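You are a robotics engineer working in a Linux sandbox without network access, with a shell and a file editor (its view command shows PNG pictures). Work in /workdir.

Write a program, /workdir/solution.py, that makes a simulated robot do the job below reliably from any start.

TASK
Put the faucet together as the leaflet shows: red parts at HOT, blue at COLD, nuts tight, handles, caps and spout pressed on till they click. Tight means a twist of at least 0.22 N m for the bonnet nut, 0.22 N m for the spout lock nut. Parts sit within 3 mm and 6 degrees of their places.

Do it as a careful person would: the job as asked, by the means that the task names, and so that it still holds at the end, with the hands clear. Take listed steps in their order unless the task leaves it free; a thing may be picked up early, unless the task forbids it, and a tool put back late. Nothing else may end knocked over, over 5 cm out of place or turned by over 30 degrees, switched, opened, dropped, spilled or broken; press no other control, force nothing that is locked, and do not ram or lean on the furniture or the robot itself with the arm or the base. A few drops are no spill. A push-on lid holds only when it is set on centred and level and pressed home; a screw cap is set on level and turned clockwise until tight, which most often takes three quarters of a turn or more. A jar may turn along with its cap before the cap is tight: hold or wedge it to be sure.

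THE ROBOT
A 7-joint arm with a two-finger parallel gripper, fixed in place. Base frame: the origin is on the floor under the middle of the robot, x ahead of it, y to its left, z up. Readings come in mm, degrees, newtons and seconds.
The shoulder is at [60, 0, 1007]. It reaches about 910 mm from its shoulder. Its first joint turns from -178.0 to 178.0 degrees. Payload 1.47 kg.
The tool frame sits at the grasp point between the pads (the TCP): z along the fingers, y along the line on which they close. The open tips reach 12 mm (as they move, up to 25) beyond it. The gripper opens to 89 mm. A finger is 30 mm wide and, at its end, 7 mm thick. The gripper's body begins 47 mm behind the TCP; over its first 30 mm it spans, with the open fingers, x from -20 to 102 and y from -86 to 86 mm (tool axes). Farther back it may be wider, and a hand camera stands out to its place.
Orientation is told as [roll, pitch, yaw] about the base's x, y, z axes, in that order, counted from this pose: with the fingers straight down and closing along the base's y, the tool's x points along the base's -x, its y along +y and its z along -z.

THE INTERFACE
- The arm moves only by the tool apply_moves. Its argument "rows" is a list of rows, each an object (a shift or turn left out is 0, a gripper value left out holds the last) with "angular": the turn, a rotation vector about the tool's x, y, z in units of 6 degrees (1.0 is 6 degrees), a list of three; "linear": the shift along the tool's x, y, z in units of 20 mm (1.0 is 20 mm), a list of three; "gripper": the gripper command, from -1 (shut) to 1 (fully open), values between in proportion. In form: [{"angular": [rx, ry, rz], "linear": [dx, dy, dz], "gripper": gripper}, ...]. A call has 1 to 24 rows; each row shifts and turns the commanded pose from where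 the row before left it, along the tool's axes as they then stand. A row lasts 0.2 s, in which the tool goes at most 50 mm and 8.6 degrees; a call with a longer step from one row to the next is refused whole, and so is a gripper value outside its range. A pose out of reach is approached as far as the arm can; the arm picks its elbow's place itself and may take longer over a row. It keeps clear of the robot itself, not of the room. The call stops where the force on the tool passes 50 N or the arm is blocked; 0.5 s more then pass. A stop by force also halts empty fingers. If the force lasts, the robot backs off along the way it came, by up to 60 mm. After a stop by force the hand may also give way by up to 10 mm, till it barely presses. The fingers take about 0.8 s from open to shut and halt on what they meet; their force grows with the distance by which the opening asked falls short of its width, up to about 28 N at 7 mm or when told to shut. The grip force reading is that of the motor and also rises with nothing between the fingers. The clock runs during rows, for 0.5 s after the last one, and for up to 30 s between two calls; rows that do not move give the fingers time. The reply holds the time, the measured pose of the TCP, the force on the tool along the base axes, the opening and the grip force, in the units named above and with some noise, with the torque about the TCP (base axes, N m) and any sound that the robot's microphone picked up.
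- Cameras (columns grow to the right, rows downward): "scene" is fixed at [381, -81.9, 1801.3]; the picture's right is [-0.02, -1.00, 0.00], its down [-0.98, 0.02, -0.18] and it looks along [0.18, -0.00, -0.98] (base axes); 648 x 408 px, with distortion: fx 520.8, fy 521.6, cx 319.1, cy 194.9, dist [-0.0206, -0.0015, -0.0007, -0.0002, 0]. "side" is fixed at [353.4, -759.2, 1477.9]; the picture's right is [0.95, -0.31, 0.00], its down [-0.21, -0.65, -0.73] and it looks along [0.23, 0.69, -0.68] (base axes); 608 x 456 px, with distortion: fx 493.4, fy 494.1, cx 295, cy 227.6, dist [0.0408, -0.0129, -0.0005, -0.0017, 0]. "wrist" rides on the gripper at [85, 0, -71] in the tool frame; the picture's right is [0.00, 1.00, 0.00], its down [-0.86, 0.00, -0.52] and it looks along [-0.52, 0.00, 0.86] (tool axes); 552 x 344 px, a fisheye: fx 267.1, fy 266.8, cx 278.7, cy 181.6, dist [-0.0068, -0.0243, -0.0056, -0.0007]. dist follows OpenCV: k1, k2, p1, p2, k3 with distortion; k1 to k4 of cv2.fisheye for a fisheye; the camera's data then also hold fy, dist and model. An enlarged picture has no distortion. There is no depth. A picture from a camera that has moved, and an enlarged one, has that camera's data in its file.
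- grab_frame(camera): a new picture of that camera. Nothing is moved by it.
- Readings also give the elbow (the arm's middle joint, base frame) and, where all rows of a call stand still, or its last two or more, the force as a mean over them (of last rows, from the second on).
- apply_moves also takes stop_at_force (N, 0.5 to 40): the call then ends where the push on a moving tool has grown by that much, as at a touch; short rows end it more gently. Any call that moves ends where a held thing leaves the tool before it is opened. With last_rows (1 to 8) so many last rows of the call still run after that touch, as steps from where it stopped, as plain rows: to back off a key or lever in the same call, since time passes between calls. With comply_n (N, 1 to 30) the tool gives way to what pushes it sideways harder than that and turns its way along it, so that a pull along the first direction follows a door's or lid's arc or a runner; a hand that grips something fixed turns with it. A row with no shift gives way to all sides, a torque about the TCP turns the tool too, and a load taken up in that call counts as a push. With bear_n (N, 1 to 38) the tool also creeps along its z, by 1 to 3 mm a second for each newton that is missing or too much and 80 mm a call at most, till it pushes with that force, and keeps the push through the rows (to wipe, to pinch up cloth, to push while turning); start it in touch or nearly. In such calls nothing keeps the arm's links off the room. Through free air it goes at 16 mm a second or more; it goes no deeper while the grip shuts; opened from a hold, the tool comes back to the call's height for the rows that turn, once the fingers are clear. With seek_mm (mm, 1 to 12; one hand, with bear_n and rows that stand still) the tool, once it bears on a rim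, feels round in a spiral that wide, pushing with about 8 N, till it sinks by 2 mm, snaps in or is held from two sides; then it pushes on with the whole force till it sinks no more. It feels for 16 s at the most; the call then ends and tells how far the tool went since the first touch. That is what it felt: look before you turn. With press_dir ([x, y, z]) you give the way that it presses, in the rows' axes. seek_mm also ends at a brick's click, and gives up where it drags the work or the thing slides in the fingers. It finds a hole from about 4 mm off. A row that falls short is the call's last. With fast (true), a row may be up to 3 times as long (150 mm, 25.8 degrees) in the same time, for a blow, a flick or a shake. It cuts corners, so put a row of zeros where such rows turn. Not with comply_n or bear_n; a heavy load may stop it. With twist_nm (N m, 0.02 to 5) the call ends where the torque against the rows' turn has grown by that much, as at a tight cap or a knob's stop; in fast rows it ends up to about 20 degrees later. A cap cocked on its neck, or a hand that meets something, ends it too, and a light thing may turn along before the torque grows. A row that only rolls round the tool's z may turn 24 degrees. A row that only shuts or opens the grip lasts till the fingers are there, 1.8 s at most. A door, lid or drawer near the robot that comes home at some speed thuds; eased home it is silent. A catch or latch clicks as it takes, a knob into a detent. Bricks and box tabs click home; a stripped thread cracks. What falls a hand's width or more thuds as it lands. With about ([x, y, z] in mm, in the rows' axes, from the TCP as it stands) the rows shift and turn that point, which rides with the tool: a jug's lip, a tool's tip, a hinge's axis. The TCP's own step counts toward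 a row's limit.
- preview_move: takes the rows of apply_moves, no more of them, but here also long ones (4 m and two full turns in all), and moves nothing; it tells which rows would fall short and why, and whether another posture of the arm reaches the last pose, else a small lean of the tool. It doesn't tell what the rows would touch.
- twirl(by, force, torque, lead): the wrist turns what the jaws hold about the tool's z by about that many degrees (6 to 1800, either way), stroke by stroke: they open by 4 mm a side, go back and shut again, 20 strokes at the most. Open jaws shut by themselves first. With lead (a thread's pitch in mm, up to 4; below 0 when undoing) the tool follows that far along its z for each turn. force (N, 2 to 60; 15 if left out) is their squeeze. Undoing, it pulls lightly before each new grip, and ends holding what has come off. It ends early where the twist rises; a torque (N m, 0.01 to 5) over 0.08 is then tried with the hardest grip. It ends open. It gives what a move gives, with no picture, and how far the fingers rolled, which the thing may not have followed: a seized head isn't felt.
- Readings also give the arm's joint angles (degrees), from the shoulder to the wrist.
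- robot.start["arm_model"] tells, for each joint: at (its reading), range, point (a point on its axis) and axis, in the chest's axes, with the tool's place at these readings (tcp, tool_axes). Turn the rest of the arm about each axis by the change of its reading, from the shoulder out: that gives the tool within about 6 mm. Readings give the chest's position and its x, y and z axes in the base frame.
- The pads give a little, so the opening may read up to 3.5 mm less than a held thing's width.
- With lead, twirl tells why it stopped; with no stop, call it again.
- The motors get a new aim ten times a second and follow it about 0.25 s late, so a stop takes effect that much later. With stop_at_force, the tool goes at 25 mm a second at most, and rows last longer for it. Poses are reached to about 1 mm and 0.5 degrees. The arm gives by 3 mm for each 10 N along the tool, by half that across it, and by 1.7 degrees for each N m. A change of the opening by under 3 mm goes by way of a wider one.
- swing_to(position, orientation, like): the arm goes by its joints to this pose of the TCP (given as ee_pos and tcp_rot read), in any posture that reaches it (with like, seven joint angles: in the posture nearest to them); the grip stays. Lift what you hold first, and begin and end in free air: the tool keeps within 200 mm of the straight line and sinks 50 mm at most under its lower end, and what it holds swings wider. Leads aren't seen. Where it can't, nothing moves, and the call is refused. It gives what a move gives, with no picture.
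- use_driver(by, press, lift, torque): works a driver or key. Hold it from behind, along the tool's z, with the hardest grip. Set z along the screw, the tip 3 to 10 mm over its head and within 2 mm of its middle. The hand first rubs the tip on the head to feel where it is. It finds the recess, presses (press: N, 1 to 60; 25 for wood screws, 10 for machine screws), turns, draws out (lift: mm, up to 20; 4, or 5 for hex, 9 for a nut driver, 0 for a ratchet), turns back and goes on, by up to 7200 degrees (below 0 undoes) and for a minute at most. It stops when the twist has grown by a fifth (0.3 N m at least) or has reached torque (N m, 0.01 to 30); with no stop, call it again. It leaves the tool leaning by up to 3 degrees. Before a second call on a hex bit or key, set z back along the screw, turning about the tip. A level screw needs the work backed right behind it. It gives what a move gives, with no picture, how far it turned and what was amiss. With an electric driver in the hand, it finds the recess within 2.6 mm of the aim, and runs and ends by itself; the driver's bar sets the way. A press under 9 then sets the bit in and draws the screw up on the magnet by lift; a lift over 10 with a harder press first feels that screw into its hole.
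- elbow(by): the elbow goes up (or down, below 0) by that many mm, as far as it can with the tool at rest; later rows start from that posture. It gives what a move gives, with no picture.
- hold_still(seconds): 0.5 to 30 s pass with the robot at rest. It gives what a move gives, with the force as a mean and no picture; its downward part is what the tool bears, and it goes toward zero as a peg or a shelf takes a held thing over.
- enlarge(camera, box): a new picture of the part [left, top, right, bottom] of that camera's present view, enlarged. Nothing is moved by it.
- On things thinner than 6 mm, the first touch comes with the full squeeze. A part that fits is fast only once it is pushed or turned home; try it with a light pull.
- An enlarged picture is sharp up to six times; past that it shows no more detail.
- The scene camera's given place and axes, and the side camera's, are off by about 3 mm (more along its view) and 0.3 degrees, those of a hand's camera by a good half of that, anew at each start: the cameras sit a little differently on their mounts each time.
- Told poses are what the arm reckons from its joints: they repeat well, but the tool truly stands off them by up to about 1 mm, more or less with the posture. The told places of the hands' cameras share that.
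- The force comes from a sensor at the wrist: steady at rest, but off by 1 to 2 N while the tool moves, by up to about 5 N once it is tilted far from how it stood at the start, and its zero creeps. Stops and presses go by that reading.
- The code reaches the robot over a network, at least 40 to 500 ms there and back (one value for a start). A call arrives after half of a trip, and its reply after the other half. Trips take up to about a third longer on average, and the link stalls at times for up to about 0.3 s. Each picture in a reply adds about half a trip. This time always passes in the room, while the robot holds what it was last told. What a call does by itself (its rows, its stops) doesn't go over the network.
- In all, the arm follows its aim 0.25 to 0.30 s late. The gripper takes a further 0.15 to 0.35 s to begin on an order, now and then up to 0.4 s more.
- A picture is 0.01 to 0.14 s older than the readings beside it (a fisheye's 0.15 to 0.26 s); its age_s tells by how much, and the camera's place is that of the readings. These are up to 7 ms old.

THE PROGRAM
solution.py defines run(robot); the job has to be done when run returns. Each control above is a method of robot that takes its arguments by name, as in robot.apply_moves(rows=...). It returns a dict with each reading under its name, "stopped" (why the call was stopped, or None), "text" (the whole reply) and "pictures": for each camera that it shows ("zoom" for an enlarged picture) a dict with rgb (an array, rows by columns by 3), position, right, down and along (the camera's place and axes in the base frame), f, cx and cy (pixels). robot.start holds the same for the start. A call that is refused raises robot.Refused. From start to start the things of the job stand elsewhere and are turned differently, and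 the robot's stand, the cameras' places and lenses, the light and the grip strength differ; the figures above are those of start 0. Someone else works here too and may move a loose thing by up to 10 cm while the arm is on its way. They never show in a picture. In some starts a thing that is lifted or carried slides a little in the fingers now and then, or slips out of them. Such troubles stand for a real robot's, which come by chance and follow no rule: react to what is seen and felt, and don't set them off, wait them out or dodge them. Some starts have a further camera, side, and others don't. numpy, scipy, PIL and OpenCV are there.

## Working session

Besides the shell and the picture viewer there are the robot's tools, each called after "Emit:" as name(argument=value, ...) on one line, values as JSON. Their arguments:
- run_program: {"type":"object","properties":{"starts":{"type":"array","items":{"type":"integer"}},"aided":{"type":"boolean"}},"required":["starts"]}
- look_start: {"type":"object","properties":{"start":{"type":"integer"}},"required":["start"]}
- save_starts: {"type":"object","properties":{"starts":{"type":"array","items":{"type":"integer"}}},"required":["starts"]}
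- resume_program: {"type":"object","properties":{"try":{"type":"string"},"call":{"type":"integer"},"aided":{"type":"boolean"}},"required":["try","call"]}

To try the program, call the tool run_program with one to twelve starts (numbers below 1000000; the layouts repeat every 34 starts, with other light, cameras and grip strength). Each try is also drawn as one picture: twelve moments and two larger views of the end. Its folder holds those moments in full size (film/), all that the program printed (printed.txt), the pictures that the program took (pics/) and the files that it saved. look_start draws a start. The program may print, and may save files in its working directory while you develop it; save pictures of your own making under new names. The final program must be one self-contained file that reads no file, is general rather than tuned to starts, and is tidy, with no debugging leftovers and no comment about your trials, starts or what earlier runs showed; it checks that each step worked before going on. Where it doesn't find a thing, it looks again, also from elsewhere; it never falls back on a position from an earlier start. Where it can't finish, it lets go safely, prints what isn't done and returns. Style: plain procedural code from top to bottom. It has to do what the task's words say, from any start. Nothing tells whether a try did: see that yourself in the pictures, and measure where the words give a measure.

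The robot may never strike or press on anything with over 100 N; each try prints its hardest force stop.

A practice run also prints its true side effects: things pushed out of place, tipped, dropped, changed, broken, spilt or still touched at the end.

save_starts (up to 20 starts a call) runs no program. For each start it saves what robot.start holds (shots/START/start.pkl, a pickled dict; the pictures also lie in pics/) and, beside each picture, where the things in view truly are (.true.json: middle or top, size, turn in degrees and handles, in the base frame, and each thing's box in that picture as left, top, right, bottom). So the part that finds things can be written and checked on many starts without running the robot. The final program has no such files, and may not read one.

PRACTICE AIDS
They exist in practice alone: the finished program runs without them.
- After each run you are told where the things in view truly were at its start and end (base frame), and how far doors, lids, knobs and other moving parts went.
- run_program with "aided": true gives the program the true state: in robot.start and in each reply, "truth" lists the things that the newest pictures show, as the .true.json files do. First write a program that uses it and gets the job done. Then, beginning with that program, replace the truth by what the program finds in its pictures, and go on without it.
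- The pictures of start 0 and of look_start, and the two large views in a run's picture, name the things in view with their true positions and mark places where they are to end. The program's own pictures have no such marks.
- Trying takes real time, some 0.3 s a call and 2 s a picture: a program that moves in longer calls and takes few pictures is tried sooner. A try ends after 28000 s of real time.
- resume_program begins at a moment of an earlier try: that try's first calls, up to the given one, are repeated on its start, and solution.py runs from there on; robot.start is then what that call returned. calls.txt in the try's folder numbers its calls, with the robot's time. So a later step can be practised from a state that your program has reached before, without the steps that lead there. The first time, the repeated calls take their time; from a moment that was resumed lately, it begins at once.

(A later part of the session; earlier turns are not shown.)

```bash
cd /workdir; wc -l src/*.py; cat src/a_base.py src/b_space.py
```

```text
  160 src/a_base.py
  199 src/b_space.py
  283 src/c_see.py
  180 src/d_parts.py
  277 src/da_find.py
   35 src/db_steps.py
  213 src/e_grasp.py
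  452 src/f_handle.py
   40 src/g_run.py
 1839 total
"""Puts the widespread faucet together as its leaflet shows.

Lengths are in mm and angles in degrees. Once the deck is found, places are told in its
frame: the origin is on the floor under the middle post, x points to the leaflet, y to the
HOT side and z up. A pose of the hand is [x, y, z, heading, lean]: the TCP, the direction
in which the hand's camera stands out, and how far the fingers point that way.
"""
from collections import Counter
from itertools import product
from types import SimpleNamespace

import cv2
import numpy as np
from scipy.ndimage import maximum_filter1d, uniform_filter1d
from scipy.optimize import least_squares
from scipy.sparse import csr_matrix
from scipy.sparse.csgraph import dijkstra
from scipy.spatial import cKDTree
from scipy.spatial.transform import Rotation

TABLE = 740.0
DECK = 798.0
HOT, MIDDLE, COLD, ROD_HOLE = (0.0, 101.6), (0.0, 0.0), (0.0, -101.6), (38.0, 0.0)
FINGERS_DOWN = np.diag([-1.0, 1.0, -1.0])
UP = np.array([0.0, 0.0, 1.0])
WIDE_OPEN = 88.8

# What is known at the moment: the robot's readings, the deck's place and the parts.
S = SimpleNamespace()


class Trouble(Exception):
    """A step did not work."""


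# ---------------------------------------------------------------- frames and robot calls

def about(axis, angle):
    return Rotation.from_euler(axis, angle, degrees=True).as_matrix()


def unit(vector):
    return vector / (np.linalg.norm(vector, axis=-1, keepdims=True) + 1e-12)


def wrap(angle, period=360):
    return (angle + period / 2) % period - period / 2


def bearing(vector):
    return np.degrees(np.arctan2(vector[1], vector[0]))


def hand_axes(heading, lean):
    return about("z", heading + 180) @ FINGERS_DOWN @ about("y", lean)


def outward(place):
    """The direction from the shoulder to a place."""
    return bearing(place[:2] - S.shoulder[:2])


def make_pose(tcp, heading, lean):
    return np.r_[tcp, outward(tcp) + wrap(heading - outward(tcp)), lean]


def shifted(pose, shift):
    return pose + np.r_[shift, 0, 0]


def listen(reply):
    """Keeps track of whether the last thing heard was a part clicking home or popping loose."""
    home, loose = max(reply["text"].rfind("snap"), reply["text"].rfind("click")), reply["text"].rfind("pop")
    if home != loose:
        S.clicked = home > loose
    return reply


def note(reply):
    S.reply = listen(reply)
    S.opening = reply["opening"]
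    S.shoulder = S.frame.T @ (np.add(reply["chest position"], [60, 0, 0]) - S.origin)
    S.tcp = S.frame.T @ (reply["ee_pos"] - S.origin)
    S.axes = S.frame.T @ about("xyz", reply["tcp_rot"]) @ FINGERS_DOWN
    S.force = S.frame.T @ reply["ft_force"]
    S.pose = make_pose(S.tcp, bearing(S.axes[:, 1]) + 90, np.degrees(np.arcsin(S.axes[2, 0])))
    return reply


def move_frame(place, turn):
    """Puts the frame's origin at a place of the present frame and turns it."""
    S.origin = S.origin + S.frame @ [place[0], place[1], 0]
    S.frame = S.frame @ about("z", turn)
    note(S.reply)


def send(rows, **options):
    """Runs rows; True if they all ran."""
    for first in range(0, len(rows), 24):
        reply = note(S.robot.apply_moves(rows=rows[first:first + 24], **options))
        if reply["stopped"] or "out of reach" in reply["text"]:
            return False
    return True


def grip_value(opening):
    return float(np.clip(2 * opening / WIDE_OPEN - 1, -1, 1))


def set_grip(opening):
    send([{"gripper": grip_value(opening)}])


def nudge(shift, **options):
    """Shifts the hand by a few mm, however it is turned."""
    return send([{"linear": (S.axes.T @ shift / 20).tolist()}, {}, {}], **options)


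def steps_between(start, end, pace):
    count = max(np.linalg.norm(end[:3] - start[:3]) / pace, np.linalg.norm(end[3:] - start[3:]) / 6.5)
    return np.linspace(start, end, int(count) + 2)[1:]


def rows_through(poses, widest_turn):
    rows, tcp, axes = [], S.tcp, S.axes
    for pose in poses:
        turn = Rotation.from_matrix(axes.T @ hand_axes(*pose[3:])).as_rotvec(degrees=True)
        turn *= min(1, widest_turn / (np.linalg.norm(turn) + 1e-9))
        rows.append({"linear": (axes.T @ (pose[:3] - tcp) / 20).tolist(), "angular": (turn / 6).tolist()})
        tcp, axes = pose[:3], axes @ Rotation.from_rotvec(turn, degrees=True).as_matrix()
    return rows


def follow(poses, pace=35.0, rest=1, opening=None, **options):
    """Moves the hand through these poses, `pace` mm a row; True if nothing stopped it."""
    steps = np.vstack([steps_between(a, b, pace) for a, b in zip([S.pose, *poses], poses)])
    rows = rows_through(steps, 8.5) + [{} for _ in range(rest)]
    if opening is not None:
        rows[0]["gripper"] = grip_value(opening)
    return send(rows, **options)


def can_follow(poses):
    """Whether the arm gets through these poses from the posture that it is in."""
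    some = [poses[k] for k in np.unique(np.linspace(0, len(poses) - 1, 24).round().astype(int))]
    return "fall short" not in listen(S.robot.preview_move(rows=rows_through(some, 180)))["text"]


def swing(pose):
    """Goes to a pose in free air by the joints, with the elbow upright; False if there is no way."""
    tcp = S.origin + S.frame @ pose[:3]
    turn = Rotation.from_matrix(S.frame @ hand_axes(*pose[3:]) @ FINGERS_DOWN).as_euler("xyz", degrees=True)
    posture = [bearing(tcp - [60, 0, 0]), 0, 0, 100, 0, 70, outward(pose) - pose[3]]
    try:
        note(S.robot.swing_to(position=tcp.tolist(), orientation=turn.tolist(), like=[float(a) for a in posture]))
    except S.robot.Refused:
        return False
    return True


# ---------------------------------------------------------------- room to move

def block(x0, x1, y0, y1, top, bottom=TABLE):
    return [(x0 + x1) / 2, (y0 + y1) / 2, (x1 - x0) / 2, (y1 - y0) / 2, 0, bottom, top, 0]


def column(place, radius, top, bottom=TABLE):
    return [place[0], place[1], 0, 0, radius, bottom, top, 0]


def solids_of(part):
    """A part as balls, or as columns and balls if it is upright."""
    drums, balls = ([], balls_of(part)) if part.axes[2, 2] < 0.98 else (KINDS[part.kind].drums, limbs_of(part))
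    return [column(part.foot, radius, part.foot[2] + top, part.foot[2] + bottom) for radius, bottom, top in drums] + \
        [[x, y, 0, 0, 0, z, z, radius] for x, y, z, radius in balls]


def solids(without=(), over=0.0):
    """All that stands on the table and is higher than `over`."""
    found = [block(-45, 56, -160, 160, 750.5), block(-38, 54, -142, 142, 786), block(-42, 54, -142, 142, DECK, 784),
             column(HOT, 14, 822), column(COLD, 14, 822), column(MIDDLE, 14, 822), column(MIDDLE, 8.5, 858)]
    found += S.stands
    for part in S.loose + S.fitted:
        if not any(part is other for other in without):
            found += solids_of(part)
    found = np.array(found, np.float32)
    return found[found[:, 6] + found[:, 7] > over]


def sideways(x, y, things):
    """How far each place is from each solid's core, seen from above."""
    dx = np.abs(x[:, None] - things[:, 0]) - things[:, 2]
    dy = np.abs(y[:, None] - things[:, 1]) - things[:, 3]
    return np.hypot(np.maximum(dx, 0), np.maximum(dy, 0)) + np.minimum(np.maximum(dx, dy), 0) - things[:, 4]


def distances(points, things):
    """How far each point is from the nearest of the solids and the leaflet."""
    x, y, z = np.asarray(points, np.float32).T
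    nearest = np.maximum(np.maximum((87 - x) * 0.866 + (z - TABLE) * 0.5, np.abs(y) - 217), z - 1010)
    things = things[things[:, 6] > z.min() - 60]
    if len(things):
        side, above = sideways(x, y, things), np.maximum(z[:, None] - things[:, 6], things[:, 5] - z[:, None])
        apart = np.where((side > 0) & (above > 0), np.hypot(side, above), np.maximum(side, above)) - things[:, 7]
        nearest = np.minimum(nearest, apart.min(axis=1))
    return nearest


def tip_reach(opening):
    """How far the finger tips stand beyond the TCP."""
    return np.sqrt(55 ** 2 - (opening / 2 - 8) ** 2) - 29.5


def lattice(low, high, counts, radius):
    points = np.array(list(product(*[np.linspace(*span) for span in zip(low, high, counts)])))
    return np.c_[points, np.full(len(points), radius)]


def hand_balls(opening, trim=0.0):
    """The hand as balls [x, y, z, radius] in the tool's frame; they are generous unless trimmed."""
    tip, inner = tip_reach(opening), opening / 2
    elbow = np.interp(opening, [0, 31, 58, 89], [51, 66, 76, 86]) - 6
    elbow_z = np.interp(opening, [0, 31, 58, 89], [-39, -46, -56, -68])
    finger = np.vstack([
        lattice([-16, inner, tip - 7], [16, inner + 7, tip], [7, 2, 2], 0),
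        lattice([-16, inner, tip - 38], [16, inner + 13, tip - 7], [5, 2, 5], 0),
        np.linspace([0, inner + 10, tip - 46, 11], [0, elbow, elbow_z, 10], 6),
        np.linspace([0, elbow, elbow_z, 10], [0, 40, -100, 14], 5)])
    body = np.vstack([
        lattice([-14, -44, -54], [22, 44, -54], [4, 8, 1], 10),
        lattice([-14, -39, -105], [18, 39, -70], [2, 5, 3], 16),
        lattice([-49, -10, -114], [-40, 10, -88], [2, 3, 3], 11),
        np.linspace([0, 0, -130, 44], [0, 0, -280, 56], 6),
        np.linspace([35, 0, -125, 15], [85, 0, -92, 15], 5),
        [[92, 0, -80, 23]]])
    balls = np.vstack([finger, finger * [1, -1, 1, 1], body])
    return np.c_[balls[:, :3], np.maximum(balls[:, 3] - trim, 0)]


def room(pose, balls, things):
    """The least gap between the hand at a pose and the things about it."""
    points = pose[:3] + balls[:, :3] @ hand_axes(*pose[3:]).T
    return (distances(points, things) - balls[:, 3]).min()


def reachable(pose, leeway=0):
    """Whether the arm gets to a pose without stretching fully or winding up its wrist."""
    along = hand_axes(*pose[3:])[:, 2]
    wrist = pose[:3] - 247 * along - S.shoulder
    ahead = wrist @ along
    span = np.hypot(ahead, np.linalg.norm(wrist - ahead * along) - 76)
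    return span < 636 + leeway and np.hypot(*wrist[:2]) > 170 and abs(pose[3] - outward(pose)) < 160


def clear_height(pose, balls, things, gap):
    """How high the TCP must be for the hand to pass over all that is under it."""
    x, y, z = np.float32(balls[:, :3] @ hand_axes(*pose[3:]).T + [pose[0], pose[1], 0]).T
    radius = np.float32(balls[:, 3] + gap)
    over = (radius[:, None] + things[:, 7]) ** 2 - np.maximum(sideways(x, y, things), 0) ** 2
    heights = np.where(over > 0, things[:, 6] + np.sqrt(np.abs(over)), TABLE + radius[:, None]).max(axis=1)
    over = radius ** 2 - np.maximum(np.abs(y) - 217, 0) ** 2
    leaflet = np.minimum(TABLE + (x - 87) * 1.732 + np.sqrt(np.abs(over)), 1010) + np.sqrt(np.abs(over))
    return (np.maximum(heights, leaflet * (over > 0)) - z).max()


def cheapest_track(start, goal, least_height):
    """The poses on the way between two that stays lowest, and away from the table's edges."""
    low, high = np.minimum(start, goal)[:2] - [130, 90], np.maximum(start, goal)[:2] + [50, 90]
    cells = np.vstack([start[:2], goal[:2], list(product(np.arange(low[0], high[0], 14), np.arange(low[1], high[1], 14)))])
    come, left = (np.linalg.norm(cells - pose[:2], axis=1)[:, None] for pose in (start, goal))
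    poses = start + (goal - start) * come / (come + left + 1e-9)
    poses[:, :2] = cells
    poses[:, 2] = [least_height(pose) for pose in poses]
    near_edge, behind_deck = (cells[:, 0] < -205) | (np.abs(cells[:, 1]) > 285), cells[:, 0] > 40
    costs = 1 + ((poses[:, 2] - poses[:, 2].min()) / 14) ** 1.5 + 3 * near_edge + 30 * behind_deck
    costs += [1e4 * (not reachable(pose)) + 100 * (not reachable(shifted(pose, [6, 0, 30]))) for pose in poses]
    a, b = cKDTree(cells).query_pairs(21, output_type="ndarray").T
    links = csr_matrix(((np.linalg.norm(cells[a] - cells[b], axis=1) + 0.1) * (costs[a] + costs[b]), (a, b)), (len(cells),) * 2)
    towards, track = dijkstra(links, directed=False, indices=1, return_predecessors=True)[1], [0]
    while track[-1] != 1:
        track.append(towards[track[-1]])
    return [start, *uniform_filter1d(poses[track], 3, axis=0)[1:-1], goal]


def drawn_in(pose):
    return shifted(pose, about("z", outward(pose)) @ [-70, 0, 0])


def plan_route(start, goal, opening):
    """Poses that lead to a goal over all that is in the way, or None; a held part is carried low, with room to sag."""
    openings = np.linspace(S.opening, opening, int(abs(opening - S.opening) / 30) + 2)
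    balls, things = np.vstack([hand_balls(width) for width in openings[bool(S.held):]]), solids()
    if S.held:
        balls = np.vstack([balls, balls_of(S.held)])
    else:
        things = np.vstack([things, np.float32(block(-900, 900, -900, 900, TABLE + 58))])
    for gap, manner in product((10, 5), ("lowest", "drawn in") if S.held else ("straight", "drawn in", "lowest")):
        raised = things + np.float32([0, 0, 0, 0, 0, 0, 12 * (S.held is not None and gap == 10), 0])

        def least_height(pose):
            return max(clear_height(pose, balls, raised, gap), 0 if S.held else pose[2])

        track = [start, drawn_in(start), drawn_in(goal), goal] if manner == "drawn in" else [start, goal]
        if manner == "lowest":
            track = cheapest_track(start, goal, least_height)
        poses = np.vstack([start] + [steps_between(a, b, 22 if S.held else 36) for a, b in zip(track, track[1:])])
        between = [least_height((a + b) / 2) for a, b in zip(poses, poses[1:])]
        poses[:, 2] = maximum_filter1d([least_height(pose) for pose in poses], 3)
        poses[:, 2] = np.max([poses[:, 2], between + [0], [0] + between], axis=0)
        poses[0, 2], poses[-1, 2] = max(poses[0, 2], start[2]), max(poses[-1, 2], goal[2])
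        plumb = np.vstack([steps_between(start, poses[0], 10), steps_between(goal, poses[-1], 10)])
        if all(reachable(pose, 5) for pose in poses[len(poses) // 8:]) and \
                all(room(pose, balls, solids()) > min(room(start, balls, solids()) - 2, 0) for pose in plumb):
            route = [start, *poses, goal]
            return [b for a, b in zip(route, route[1:]) if np.abs(b - a).max() > 0.5] or [goal]
    return None


def travel(goal, opening=None):
    """Takes the hand to a pose; if it is stopped, the way that it came is its way out."""
    start, route = S.pose, plan_route(S.pose, goal, S.opening if opening is None else opening)
    if route is None:
        raise Trouble("no free way for the hand")
    if not follow(route, 22 if S.held else 37, 2, opening):
        passed = np.argmin([np.linalg.norm(pose - S.pose) for pose in route])
        S.way_out = [start, *route[:passed]][::-1][:4]
        raise Trouble("the arm was stopped on its way")


def home():
    """A pose high over the front of the table."""
    return make_pose(np.array([-180, 0, 1070.0]), outward(np.zeros(3)), 0)


def can_travel(goal, opening, *then):
    """Whether there is a way to a goal, and on through further poses, that the arm can follow."""
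    route = plan_route(S.pose, goal, opening)
    return route is not None and can_follow([*route, *then])


def upright():
    _, _, upper_arm, _, forearm, wrist, _ = S.reply["joint angles"]
    return abs(upper_arm) < 60 and abs(forearm) < 100 and wrist > 10


def right_posture():
    """Brings the arm back into its upright posture if its elbow has wandered or its wrist has flipped."""
    if upright():
        return
    for _ in range(2):
        for x, (turn, lean) in product((-180, -100), ((0, 0), (0, 55), (S.pose[3] - outward(S.pose), S.pose[4]), (60, 30), (-60, 30))):
            place = np.array([x, np.clip(S.pose[1], -120, 120), 1060])
            pose = make_pose(place, outward(place) + turn, lean)
            if can_travel(pose, S.opening):
                travel(pose)
                if swing(home()) or (swing(pose) and swing(home())):
                    return
        note(S.robot.elbow(by=300))
    raise Trouble("the arm could not be brought upright")
```

```bash
cd /workdir; cat src/f_handle.py src/g_run.py
```

```text
# ---------------------------------------------------------------- taking and setting down

def held_part():
    """The held part where it is now."""
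    return moved(S.held, S.tcp, S.axes)


def picture_of(*parts, margin=12):
    return zoom(np.vstack([around(ball[:3], margin + ball[3]) for part in parts for ball in balls_of(part)]))


def search_near(part, view, outline, span):
    """The part shifted on its level to where its outline matches a picture best."""
    shifts = level_grid(*[np.arange(-span, span + 0.1, 1.0)] * 2, 0).reshape(-1, 3)
    scores = match(view, edge_field(view, part.foot, 0.8), outline, shifts) - np.linalg.norm(shifts, axis=1) / 200
    shift = shifts[scores.argmax()]
    return moved(part, shift, np.eye(3)), placed(outline, shift, np.eye(3))


def look_closely(part):
    """Measures anew where a loose part is."""
    screens, top = solids([part], over=part.ground + 5), top_of(part)
    if in_sight(S.tcp + S.axes @ S.lens.eye, circle(top, 6, count=8)[:, :3], screens).mean() < 0.7:
        look_at(top, 200, screens=screens)
    view = picture_of(part, margin=16)
    on_peg = part.kind == "spout" and at_home(part)
    outline = np.vstack(stand_outlines(part, view.eye)) if on_peg else outline_of(part, view.eye)
    outline = outline[in_sight(view.eye, outline[:, :3], screens) & past_fingers(view.eye, outline[:, :3])]
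    part.sure = False
    if len(outline) < 15:
        raise Trouble(f"the {part.kind} is hidden")
    seen, outline = search_near(part, view, outline, 5)
    seen, share = refine(seen, [(view, outline)], reaches=(1.5, 0.8), pivot=middle_of(seen))
    if share < (0.4 if part.fallen else 0.55):
        raise Trouble(f"the {part.kind} is not where it was")
    part.foot, part.axes, part.sure = seen.foot, seen.axes, True


def check_hold():
    if abs(S.opening - S.width) > 4:
        raise Trouble(f"the {S.held.kind} is not in the fingers")


def take(part, grasp):
    """Closes the fingers on a loose part."""
    travel(shifted(grasp.pose, grasp.lane), grasp.opening)
    look_closely(part)
    pose = grasp_pose(part, grasp)
    hover = shifted(pose, grasp.lane)
    if np.linalg.norm(hover[:3] - S.tcp) > 12:
        travel(hover, grasp.opening)
    S.way_out, part.sure = [hover], False
    if not (follow([hover, shifted(pose, 4 * unit(grasp.lane))], 5, 0, stop_at_force=5)
            and follow([pose], 3, 0, stop_at_force=5)) and np.linalg.norm(pose[:3] - S.tcp) > 2:
        raise Trouble(f"something is in the way of the {part.kind}")
    if np.linalg.norm(pose[:3] - S.tcp) > 0.6:
        nudge(0.8 * (pose[:3] - S.tcp))
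    pose, S.no_load = S.pose, S.force
    set_grip(0)
    S.held, S.next_lean = in_hand(part, pose), grasp.next_lean
    S.width = max(S.opening, 6) if grasp.askew else grasp.width
    S.held.foot[1] = np.median(S.off_centre)
    S.loose = [other for other in S.loose if other is not part]
    check_hold()


def ease(height, force):
    """Moves the held part's foot up or down to a height in short steps that give way to a sideways push."""
    for _ in range(22):
        push, left = S.force - S.no_load, height - held_part().foot[2]
        binds = np.hypot(*push[:2]) > 2
        if abs(left) < 1.5 or (abs(push[2]) > force and not binds) or S.clicked:
            break
        nudge(np.r_[np.clip(0.22 * push[:2], -1.5, 1.5), 0 if binds and abs(push[2]) > 5 else np.clip(left, -3, 3)])
        check_hold()


def lift(lane):
    """Lifts the part just taken as far along its lane as its neighbours ask for."""
    balls, things = np.vstack([hand_balls(S.width), balls_of(S.held)]), solids()
    poses = [shifted(S.pose, share * lane) for share in np.linspace(0.2, 1, 9)]
    S.clicked = False
    if S.held.kind == "spout" and not S.held.fallen:
        ease(held_part().foot[2] + 20, 14)
    pose = next((pose for pose in poses if pose[2] > clear_height(pose, balls, things, 8)), poses[-1])
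    if not follow([pose], 5, 0, stop_at_force=12):
        check_hold()
        stuck, S.held = S.held, None
        raise Trouble(f"the {stuck.kind} could not be lifted")
    S.way_out = []


def let_go(rise):
    """Opens the fingers and takes them up and away; gives the part that they held."""
    part = held_part()
    away = -S.axes[:, 2] if part.fallen and part.kind not in LOOKS else UP
    set_grip(max(S.width, S.opening, 2 * KINDS[part.kind].radius * part.fallen) + 8)
    part.ground = underside(part)
    S.loose.append(part)
    S.held, S.way_out = None, []
    follow([shifted(S.pose, rise * away)], 12)
    return part


def measure_hold(view):
    """Measures how the held part sits in the fingers, in which it may have slid or tilted."""
    part, pads = held_part(), S.tcp + (tip_reach(S.width) - (KINDS[S.held.kind].rise or 16)) * S.axes[:, 2]
    by_bend, field = part.kind == "spout" and not part.fallen, edge_field(view, pads, 0.6)

    def showing(guess):
        outline = socket_outline(guess, view.eye) if by_bend else outline_of(guess, view.eye)
        return outline[past_fingers(view.eye, outline[:, :3]) & in_picture(view, project(view, outline[:, :3]))]

    def scores(guess, shifts):
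        outline = showing(guess)
        return match(view, field, outline, shifts) * min(len(outline) / 30, 1) if len(outline) else np.zeros(len(shifts))

    def fitted(guess):
        seen, share = refine(guess, [(view, showing(guess))], (1.5, 1.5, 0.6, 0.5, 2, 0), (2.2, 1), S.axes, pads)
        return seen, share, (share + scores(seen, np.zeros((1, 3)))[0]) / 2 - abs(seen.foot[2] - part.foot[2]) / 200

    seen, share, score = fitted(part)
    if share < 0.8 or part.kind not in LOOKS:
        shifts = np.array([S.axes @ [x, 0, 0] - slide * UP for x in (-2, 0, 2) for slide in range(-10, 11 if by_bend else 21, 2)])
        notch, guesses = min(110 / np.linalg.norm(part.foot - pads), 4), []
        for tilt, roll in product(np.arange(-32, 32.1, notch), range(-4, 5) if part.kind == "rod" else [0]):
            guess = nudged(part, 0, S.axes @ [roll, tilt, 0], pads)
            found = scores(guess, shifts) - (np.linalg.norm(shifts, axis=1) + abs(tilt) + abs(roll)) / 200
            guesses.append((found.max(), moved(guess, shifts[found.argmax()], np.eye(3))))
        guesses.sort(key=lambda guess: -guess[0])
        other = max((fitted(guess) for _, guess in guesses[:4]), key=lambda found: found[2])
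        if other[2] > score + 0.06:
            seen, share, score = other
    if share > 0.45:
        S.held = moved(seen, -S.axes.T @ S.tcp, S.axes.T)
        S.off_centre.append(S.held.foot[1])
    if part.kind in LOOKS and (share <= 0.45 or seen.axes[2, 2] < 0.978):
        raise Trouble(f"the {part.kind} has shifted in the fingers")


def measure_mate(step, view):
    """Where the thing is that the held part goes on."""
    if step.mate:
        mate = make_part(step.mate, [*step.place, DECK])
        outline = outline_of(mate, view.eye)
        screens = np.float32(solids_of(held_part()))
        outline = outline[in_sight(view.eye, outline[:, :3], screens) & past_fingers(view.eye, outline[:, :3])]
        if len(outline) > 15:
            seen, share = refine(mate, [(view, outline)], (2, 2, 0, 0, 0, 0), (2.5, 1.5, 0.8))
            if share > 0.5 and np.linalg.norm(seen.foot - mate.foot) < 7 * share - 2:
                return seen.foot[:2]
    return np.array(step.place)


def settle(pose):
    """Comes down the last bit to a pose in small steps, which take out the miss that is left."""
    follow([np.r_[pose[:2], S.pose[2], pose[3:]], shifted(pose, 3 * UP)], 5, 0, stop_at_force=5)
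    for height in (1.5, 0.7, 0):
        miss = pose[:2] - S.tcp[:2]
        if np.hypot(*miss) < 0.3:
            break
        follow([np.r_[S.tcp[:2] + 0.8 * miss, pose[2] + height, pose[3:]]], rest=0)


def lower(height, force, pace, beyond):
    """Lowers the held part's foot to beyond a height, or until it meets that force; gives how high over it it ends."""
    follow([shifted(S.pose, (height - beyond - held_part().foot[2]) * UP)], pace, 0, stop_at_force=force)
    check_hold()
    return held_part().foot[2] - height


def feel_for_seat():
    note(S.robot.apply_moves(rows=[{}] * 4, bear_n=9, seek_mm=4, press_dir=(-S.axes[2]).tolist()))
    follow([shifted(S.pose, 3 * UP)])


def press_home(step):
    """Lowers the held part onto its seat, and presses it till it clicks if it should; True if it is home."""
    S.clicked, beyond = False, 14 if step.clicks else 7
    gap = lower(step.seat, 4, 3, beyond)
    if gap > max(8, step.entry - step.seat - 8):
        return False
    for effort in (lambda: lower(step.seat, 11, 1, beyond), lambda: ease(step.seat - beyond + 1, 12), feel_for_seat,
                   lambda: lower(step.seat, 16, 1, beyond)):
        if gap > 1 - beyond and not (S.clicked if step.clicks else gap < 2):
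            effort()
            gap = lower(step.seat, 3, 1, beyond)
    return S.clicked if step.clicks else -5 < gap < 2.5


def lookout(step, over):
    """A pose beside the one over a step's seat, from which the camera sees both the held part and its mate."""
    balls = np.vstack([hand_balls(S.width), balls_of(S.held)])
    aside = {"rod": [0, 16, 0], "spout": [0, 0, 0]}.get(step.kind, [-KINDS[step.kind].radius - 6, 0, 0])
    pose = shifted(over, about("z", over[3]) @ aside)
    return pose if reachable(pose) and room(pose, balls, solids()) > 6 else over


def put_on(step):
    """Carries the held part to its seat and puts it on; where it does not go in, tries a little to each side."""
    seat, rise = seat_of(step)
    heading = seat_heading(S.held, S.width, seat, rise, S.pose[3] - outward(S.pose))
    if heading is None:
        raise Trouble(f"no room to put the {step.kind} on")
    for aside in np.array([(0, 0), (0, 0), (-1, 0), (1, 0), (0, 1), (0, -1), (-2, 0), (2, 0)]):
        travel(lookout(step, holding_pose(S.held, seat + rise * UP, heading)))
        check_hold()
        S.way_out = []
        part, spec = held_part(), KINDS[step.kind]
        ends = part.foot + np.outer([0, spec.drums[-1][2]], part.axes[:, 2])
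        view = zoom(np.vstack([around(end, spec.radius + (12 if step.kind in LOOKS else 36)) for end in ends]
                              + [around(np.r_[step.place, step.top], 18)]))
        measure_hold(view)
        aside = aside * [2.5, 1.3] - [1, 0] if step.kind == "spout" else aside * 1.3
        place = measure_mate(step, view) + about("z", heading)[:2, :2] @ aside
        S.way_out = [holding_pose(S.held, np.r_[place, step.seat + rise], heading)]
        follow([np.r_[S.pose[:2], S.way_out[0][2:]], *S.way_out], 12, 0)
        settle(holding_pose(S.held, np.r_[place, step.entry + 1.5], heading))
        if press_home(step):
            return
        follow(S.way_out, 5, stop_at_force=12)
    raise Trouble(f"the {step.kind} did not go on")


def tighten(step, nut):
    """Screws a nut that rests on its thread down until it is tight."""
    nut = make_part(step.kind, [*nut.foot[:2], step.tight + 3])
    way = SimpleNamespace(turn=outward(nut.foot), lean=0, side=0, width=KINDS[step.kind].width, low=KINDS[step.kind].low)
    while not reachable(grasp_pose(nut, way), 5):
        way.lean += 0.5
    pose = grasp_pose(nut, way)
    travel(shifted(pose, about("z", pose[3]) @ [-8, 0, 36]), way.width + 14)
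    follow([shifted(pose, 20 * UP), pose], 5, 0, stop_at_force=8)
    stopped = None
    for _ in range(6):
        if stopped is None and np.linalg.norm(pose[:3] - S.tcp) < 7:
            nudge((pose[2] - S.tcp[2]) * UP)
            stopped = note(S.robot.twirl(by=900, force=30, torque=0.33, lead=1.5))["stopped"]
    tight = "rose to the torque" in str(stopped) and S.opening > way.width + 10
    set_grip(way.width + 18)
    nudge(about("z", pose[3]) @ [-8, 0, 36], stop_at_force=12)
    if not tight:
        raise Trouble(f"the {step.kind} did not get tight")


def hold_down(step):
    """Keeps a part that popped loose pressed home with the finger tips until it stays; True if it does."""
    over = make_pose(np.r_[step.place, step.end + KINDS[step.kind].length + 12] - tip_reach(0) * S.axes[:, 2], *S.pose[3:])
    S.way_out = [shifted(over, 30 * UP)]
    travel(S.way_out[0], 0)
    for _ in range(12):
        follow([over], 6, stop_at_force=8)
        note(S.robot.apply_moves(rows=[{}] * 12, bear_n=11, press_dir=(-S.axes[2]).tolist()))
        pressed_home = S.clicked
        if pressed_home:
            note(S.robot.hold_still(seconds=30))
        follow(S.way_out, 8, 3)
        if S.clicked or not pressed_home:
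            break
    set_grip(WIDE_OPEN / 2)
    S.way_out = []
    return S.clicked


def seen_on_mate(step, heights, turns=(0,)):
    """The step's part, if it is seen from where the hand is to sit on its mate at one of these heights and turns."""
    options = [make_part(step.kind, np.r_[step.place, height], turn, step.colour) for height, turn in product(heights, turns)]
    view, screens = picture_of(options[0], options[len(turns) // 2], options[-1]), solids(S.loose, over=min(heights) + 33)
    screens = screens[np.hypot(*(screens[:, :2] - step.place).T) > 1] if step.kind == "spout" else screens
    field = edge_field(view, options[0].foot, 0.8)
    part = max(options, key=lambda option: fit_score(option, view, field))
    outline = outline_of(part, view.eye)
    outline = outline[past_fingers(view.eye, outline[:, :3]) & in_sight(view.eye, outline[:, :3], screens)]
    if len(outline) < 15:
        return None
    spread = (0.6, 0.6, 3, 0, 0, 5 if KINDS[step.kind].period else 0)
    if step.kind == "rod":
        (part, outline), spread = search_near(part, view, outline, 4), (3, 3, 3, 2, 2, 0)
    part, share = refine(part, [(view, outline)], spread, pivot=top_of(part))
    shaded = 0.6
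    if step.kind == "spout":
        shaded -= sample(shade_masks(view)["gold"], project(view, np.linspace(part.foot + 5 * UP, [*step.place, step.top], 9))).mean()
    if step.kind in LOOKS:
        shade, radius, height = LOOKS[step.kind][0]
        probes = circle(part.foot + height * UP, radius, count=16)[:, :3]
        shaded = sample(shade_masks(view)[shade.replace("own", str(step.colour))], project(view, probes)).mean()
    return part if share + 0.4 * shaded > 0.8 else None


def look_on_mate(step):
    """The step's part if it sits on its mate at any height, looked for from several sides."""
    turns = {"handle": range(-42, 43, 7), "spout": range(-64, 65, 4)}.get(step.kind, (0,))
    S.loose.append(make_part(step.kind, np.r_[step.place, step.end + 8]))
    try:
        for turn in (60, -60, 0):
            look_at(np.r_[step.place, step.end + KINDS[step.kind].drums[-1][2] * 0.8], 220, turn, 30)
            part = seen_on_mate(step, np.arange(step.end, step.entry + (3 if step.kind in LOOKS else -8), 2.0), turns)
            if part:
                return part
    finally:
        S.loose.pop()
    return None


def is_on_mate(step, part):
    return part.kind == step.kind and part.foot[2] > step.end - 6 and np.hypot(*(part.foot[:2] - step.place)) < 6


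def is_home(step, part):
    period = KINDS[step.kind].period
    return part is not None and abs(part.foot[2] - step.end) < 3 and (not period or abs(wrap(facing(part), period)) < 6)


def free_spots(part):
    """Places on the table with much room about them, the handier ones first."""
    spots = level_grid(np.arange(-205, -95, 10.0), np.arange(-270, 271, 10.0), TABLE).reshape(-1, 3)
    free = sideways(*spots[:, :2].T, solids()).min(axis=1) - (KINDS[part.kind].size if part.fallen else KINDS[part.kind].radius)
    order = np.argsort(np.linalg.norm(spots - part.foot, axis=1) / 40 - np.minimum(free, 35) + abs(spots[:, 0] + 150) / 12)
    return spots[order[free[order] > -15]]


def set_down(away_from=None):
    """Sets the held part down on a free spot of the table: upright, or if it has fallen over in the lean chosen for it."""
    lean = np.clip(upright_lean(S.held), -40, 62) if S.next_lean is None else S.next_lean
    balls, things = np.vstack([hand_balls(max(S.width, 2 * KINDS[S.held.kind].radius) + 8), balls_of(S.held)]), solids()
    liked = (S.pose[3] - outward(S.pose)) * (-1 if S.held.fallen and abs(lean - S.pose[4]) < 3 else 1)
    sides = (90, -90, 70, -70, 110, -110) if S.held.fallen else range(-120, 121, 30)
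    spots = [spot for spot in free_spots(held_part()) if away_from is None or np.linalg.norm(spot - middle_of(away_from)) > 115]
    for place, side in product(spots[:90], sorted(sides, key=lambda side: abs(side - liked))):
        part = moved(S.held, 0, hand_axes(outward(place) + side, lean))
        pose = make_pose(place - [*middle_of(part)[:2], min(underside(part), -hand_depth(lean, S.width) * S.held.fallen)], outward(place) + side, lean)
        if lane_is_free(pose, 60 * UP, balls, things, 6) and can_travel(shifted(pose, 22 * UP), S.opening, pose):
            travel(shifted(pose, 22 * UP))
            check_hold()
            for force in (3, 5, 7):
                if S.tcp[2] > pose[2] + 2.5:
                    follow([shifted(pose, -(0.5 if S.held.fallen else 4) * UP)], 3, 0, stop_at_force=force)
            part = let_go(66)
            part.ground, part.sure = TABLE, False
            return part
    raise Trouble("no free spot on the table")


def look_anew(part):
    """Finds out how a part has come to rest that was just set down."""
    seen = identify(part, [(part.kind, part.colour)])
    if seen is None:
        raise Trouble(f"the {part.kind} is not where it was set down")
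    S.loose = [other for other in S.loose if other is not part] + [seen]
    return seen


def make_room(part):
    """Moves the nearest loose part that can be taken away from beside a part; False if there is none."""
    for other in sorted(S.loose, key=lambda other: np.linalg.norm(middle_of(other) - middle_of(part))):
        if other is not part and other.kind in LOOKS and np.linalg.norm(middle_of(other) - middle_of(part)) < 110:
            grasp = choose_grasp(other)
            if grasp:
                take(other, grasp)
                lift(grasp.lane)
                look_anew(set_down(away_from=part))
                return True
    return False


def fetch(step, chosen):
    """Takes a part for a step, or the chosen one; by way of a free spot if it has fallen over or cannot be held well."""
    for _ in range(8):
        right_posture()
        options = [part for part in S.loose if (part.kind, part.colour) == (step.kind, step.colour)]
        options = [chosen] if chosen else sorted(options, key=lambda part: np.linalg.norm(part.foot[:2] - step.place))
        if not options:
            raise Trouble(f"the {step.kind} was not found")
        for aim, part in product((step, None), options):
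            grasp = choose_grasp(part, aim)
            if grasp:
                take(part, grasp)
                lift(grasp.lane)
                if aim:
                    return
                chosen = look_anew(set_down())
                break
        else:
            if not make_room(options[0]):
                break
    raise Trouble(f"there is no room to take the {step.kind}")


def turn_home(step, spout):
    """Takes the spout that sits loosely on its post by its bend, turns it to the front and presses it on."""
    grasp = choose_grasp(spout, step)
    if grasp is None:
        raise Trouble("there is no room to take the spout")
    take(spout, grasp)
    foot = np.r_[step.place, spout.foot[2] + 1]
    follow([holding_pose(S.held, foot, heading) for heading in np.linspace(wrap(S.pose[3]), 0, 16)], stop_at_force=15)
    S.way_out = [holding_pose(S.held, foot + 45 * UP, 0)]
    if not press_home(step):
        raise Trouble("the spout did not click")


def install(step):
    """Does a step of the leaflet, going on from wherever its part is."""
    part = next((part for part in S.loose if is_on_mate(step, part)), None)
    if not S.held and not (part and (step.tight or (is_home(step, part) and (S.clicked or not step.clicks)))):
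        fetch(step, part)
    if S.held and S.held.fallen and step.kind == "spout":
        put_on(SimpleNamespace(**{**vars(step), "clicks": False}))
        part = let_go(70)
        S.loose[-1] = make_part("spout", np.r_[step.place, step.end], bearing(part.axes[:, 0]))
        turn_home(step, S.loose[-1])
    elif S.held:
        put_on(step)
    if S.held:
        part = let_go(45)
    if step.tight:
        tighten(step, part)
    if step.clicks and not (S.clicked or (step.kind != "spout" and hold_down(step))):
        raise Trouble(f"the {step.kind} does not stay clicked")
    if not (is_home(step, step.kind != "spout" and seen_on_mate(step, [step.end]) or look_on_mate(step))):
        raise Trouble(f"the {step.kind} is not seen in its place")
    S.loose = [other for other in S.loose if other is not part]
    S.fitted.append(make_part(step.kind, np.r_[step.place, step.end], colour=step.colour))


def back_off():
    """Gets the hand into free air after a step went wrong, and empty unless it holds the rod or the spout."""
    note(S.robot.hold_still(seconds=1.0))
    if S.held and abs(S.opening - S.width) < 4:
        if S.way_out:
            follow(S.way_out, 5, stop_at_force=12)
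        S.way_out = []
        if S.held.kind not in LOOKS and S.next_lean is None:
            return
        set_down()
    else:
        set_grip(max(S.opening, 20) + 6)
        follow(S.way_out or [np.r_[S.pose[:2], max(S.pose[2], TABLE + 100), S.pose[3:]]], 8, stop_at_force=15)
    S.held, S.way_out = None, []
    right_posture()


def take_stock(step):
    """Finds the step's part on its mate if it has stayed there, or else all the loose parts anew."""
    if S.held:
        return
    S.loose = [part for part in S.loose if not is_on_mate(step, part)]
    part = look_on_mate(step) if (step.kind, step.colour) in missing() else None
    if part:
        S.loose.append(part)
    else:
        survey()
# ---------------------------------------------------------------- the job

def persist(title, action, recover, tries):
    """Does an action, recovering and trying again where it goes wrong; True if it worked."""
    for tried in range(tries):
        try:
            if tried:
                recover()
            action()
            return True
        except (Trouble, S.robot.Refused, ValueError, cv2.error) as trouble:
            print(f"{title}: {trouble}")
    return False


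def leave():
    """Lets go of what the hand holds, on something that bears it, and takes the hand clear."""
    if S.held or S.way_out:
        persist("backing off", back_off, None, 1)
    if S.held and S.held.kind in S.homes:
        x, y, z = S.homes[S.held.kind]
        if persist("putting it back", lambda: put_on(step(S.held.kind, (x, y), None, 771 if z > 746 else 791, z)), back_off, 1):
            let_go(45)
    if S.held and not persist("setting it down", set_down, back_off, 1):
        follow([shifted(S.pose, (TABLE - underside(held_part())) * UP)], 5, stop_at_force=4)
        let_go(66)
    right_posture()
    travel(home(), WIDE_OPEN)


def run(robot):
    begin(robot)
    if persist("finding the deck", measure_deck, lambda: None, 3) and persist("finding the parts", survey, back_off, 2):
        for step in STEPS:
            S.clicked = False
            if not persist(step.title, lambda: install(step), lambda: (back_off(), take_stock(step)), 6):
                break
        persist("taking the hand clear", leave, back_off, 3)
    left = [step.title for step in STEPS[len(S.fitted):]]
    print("Not done: " + "; ".join(left) if left else "The faucet is put together.")
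```

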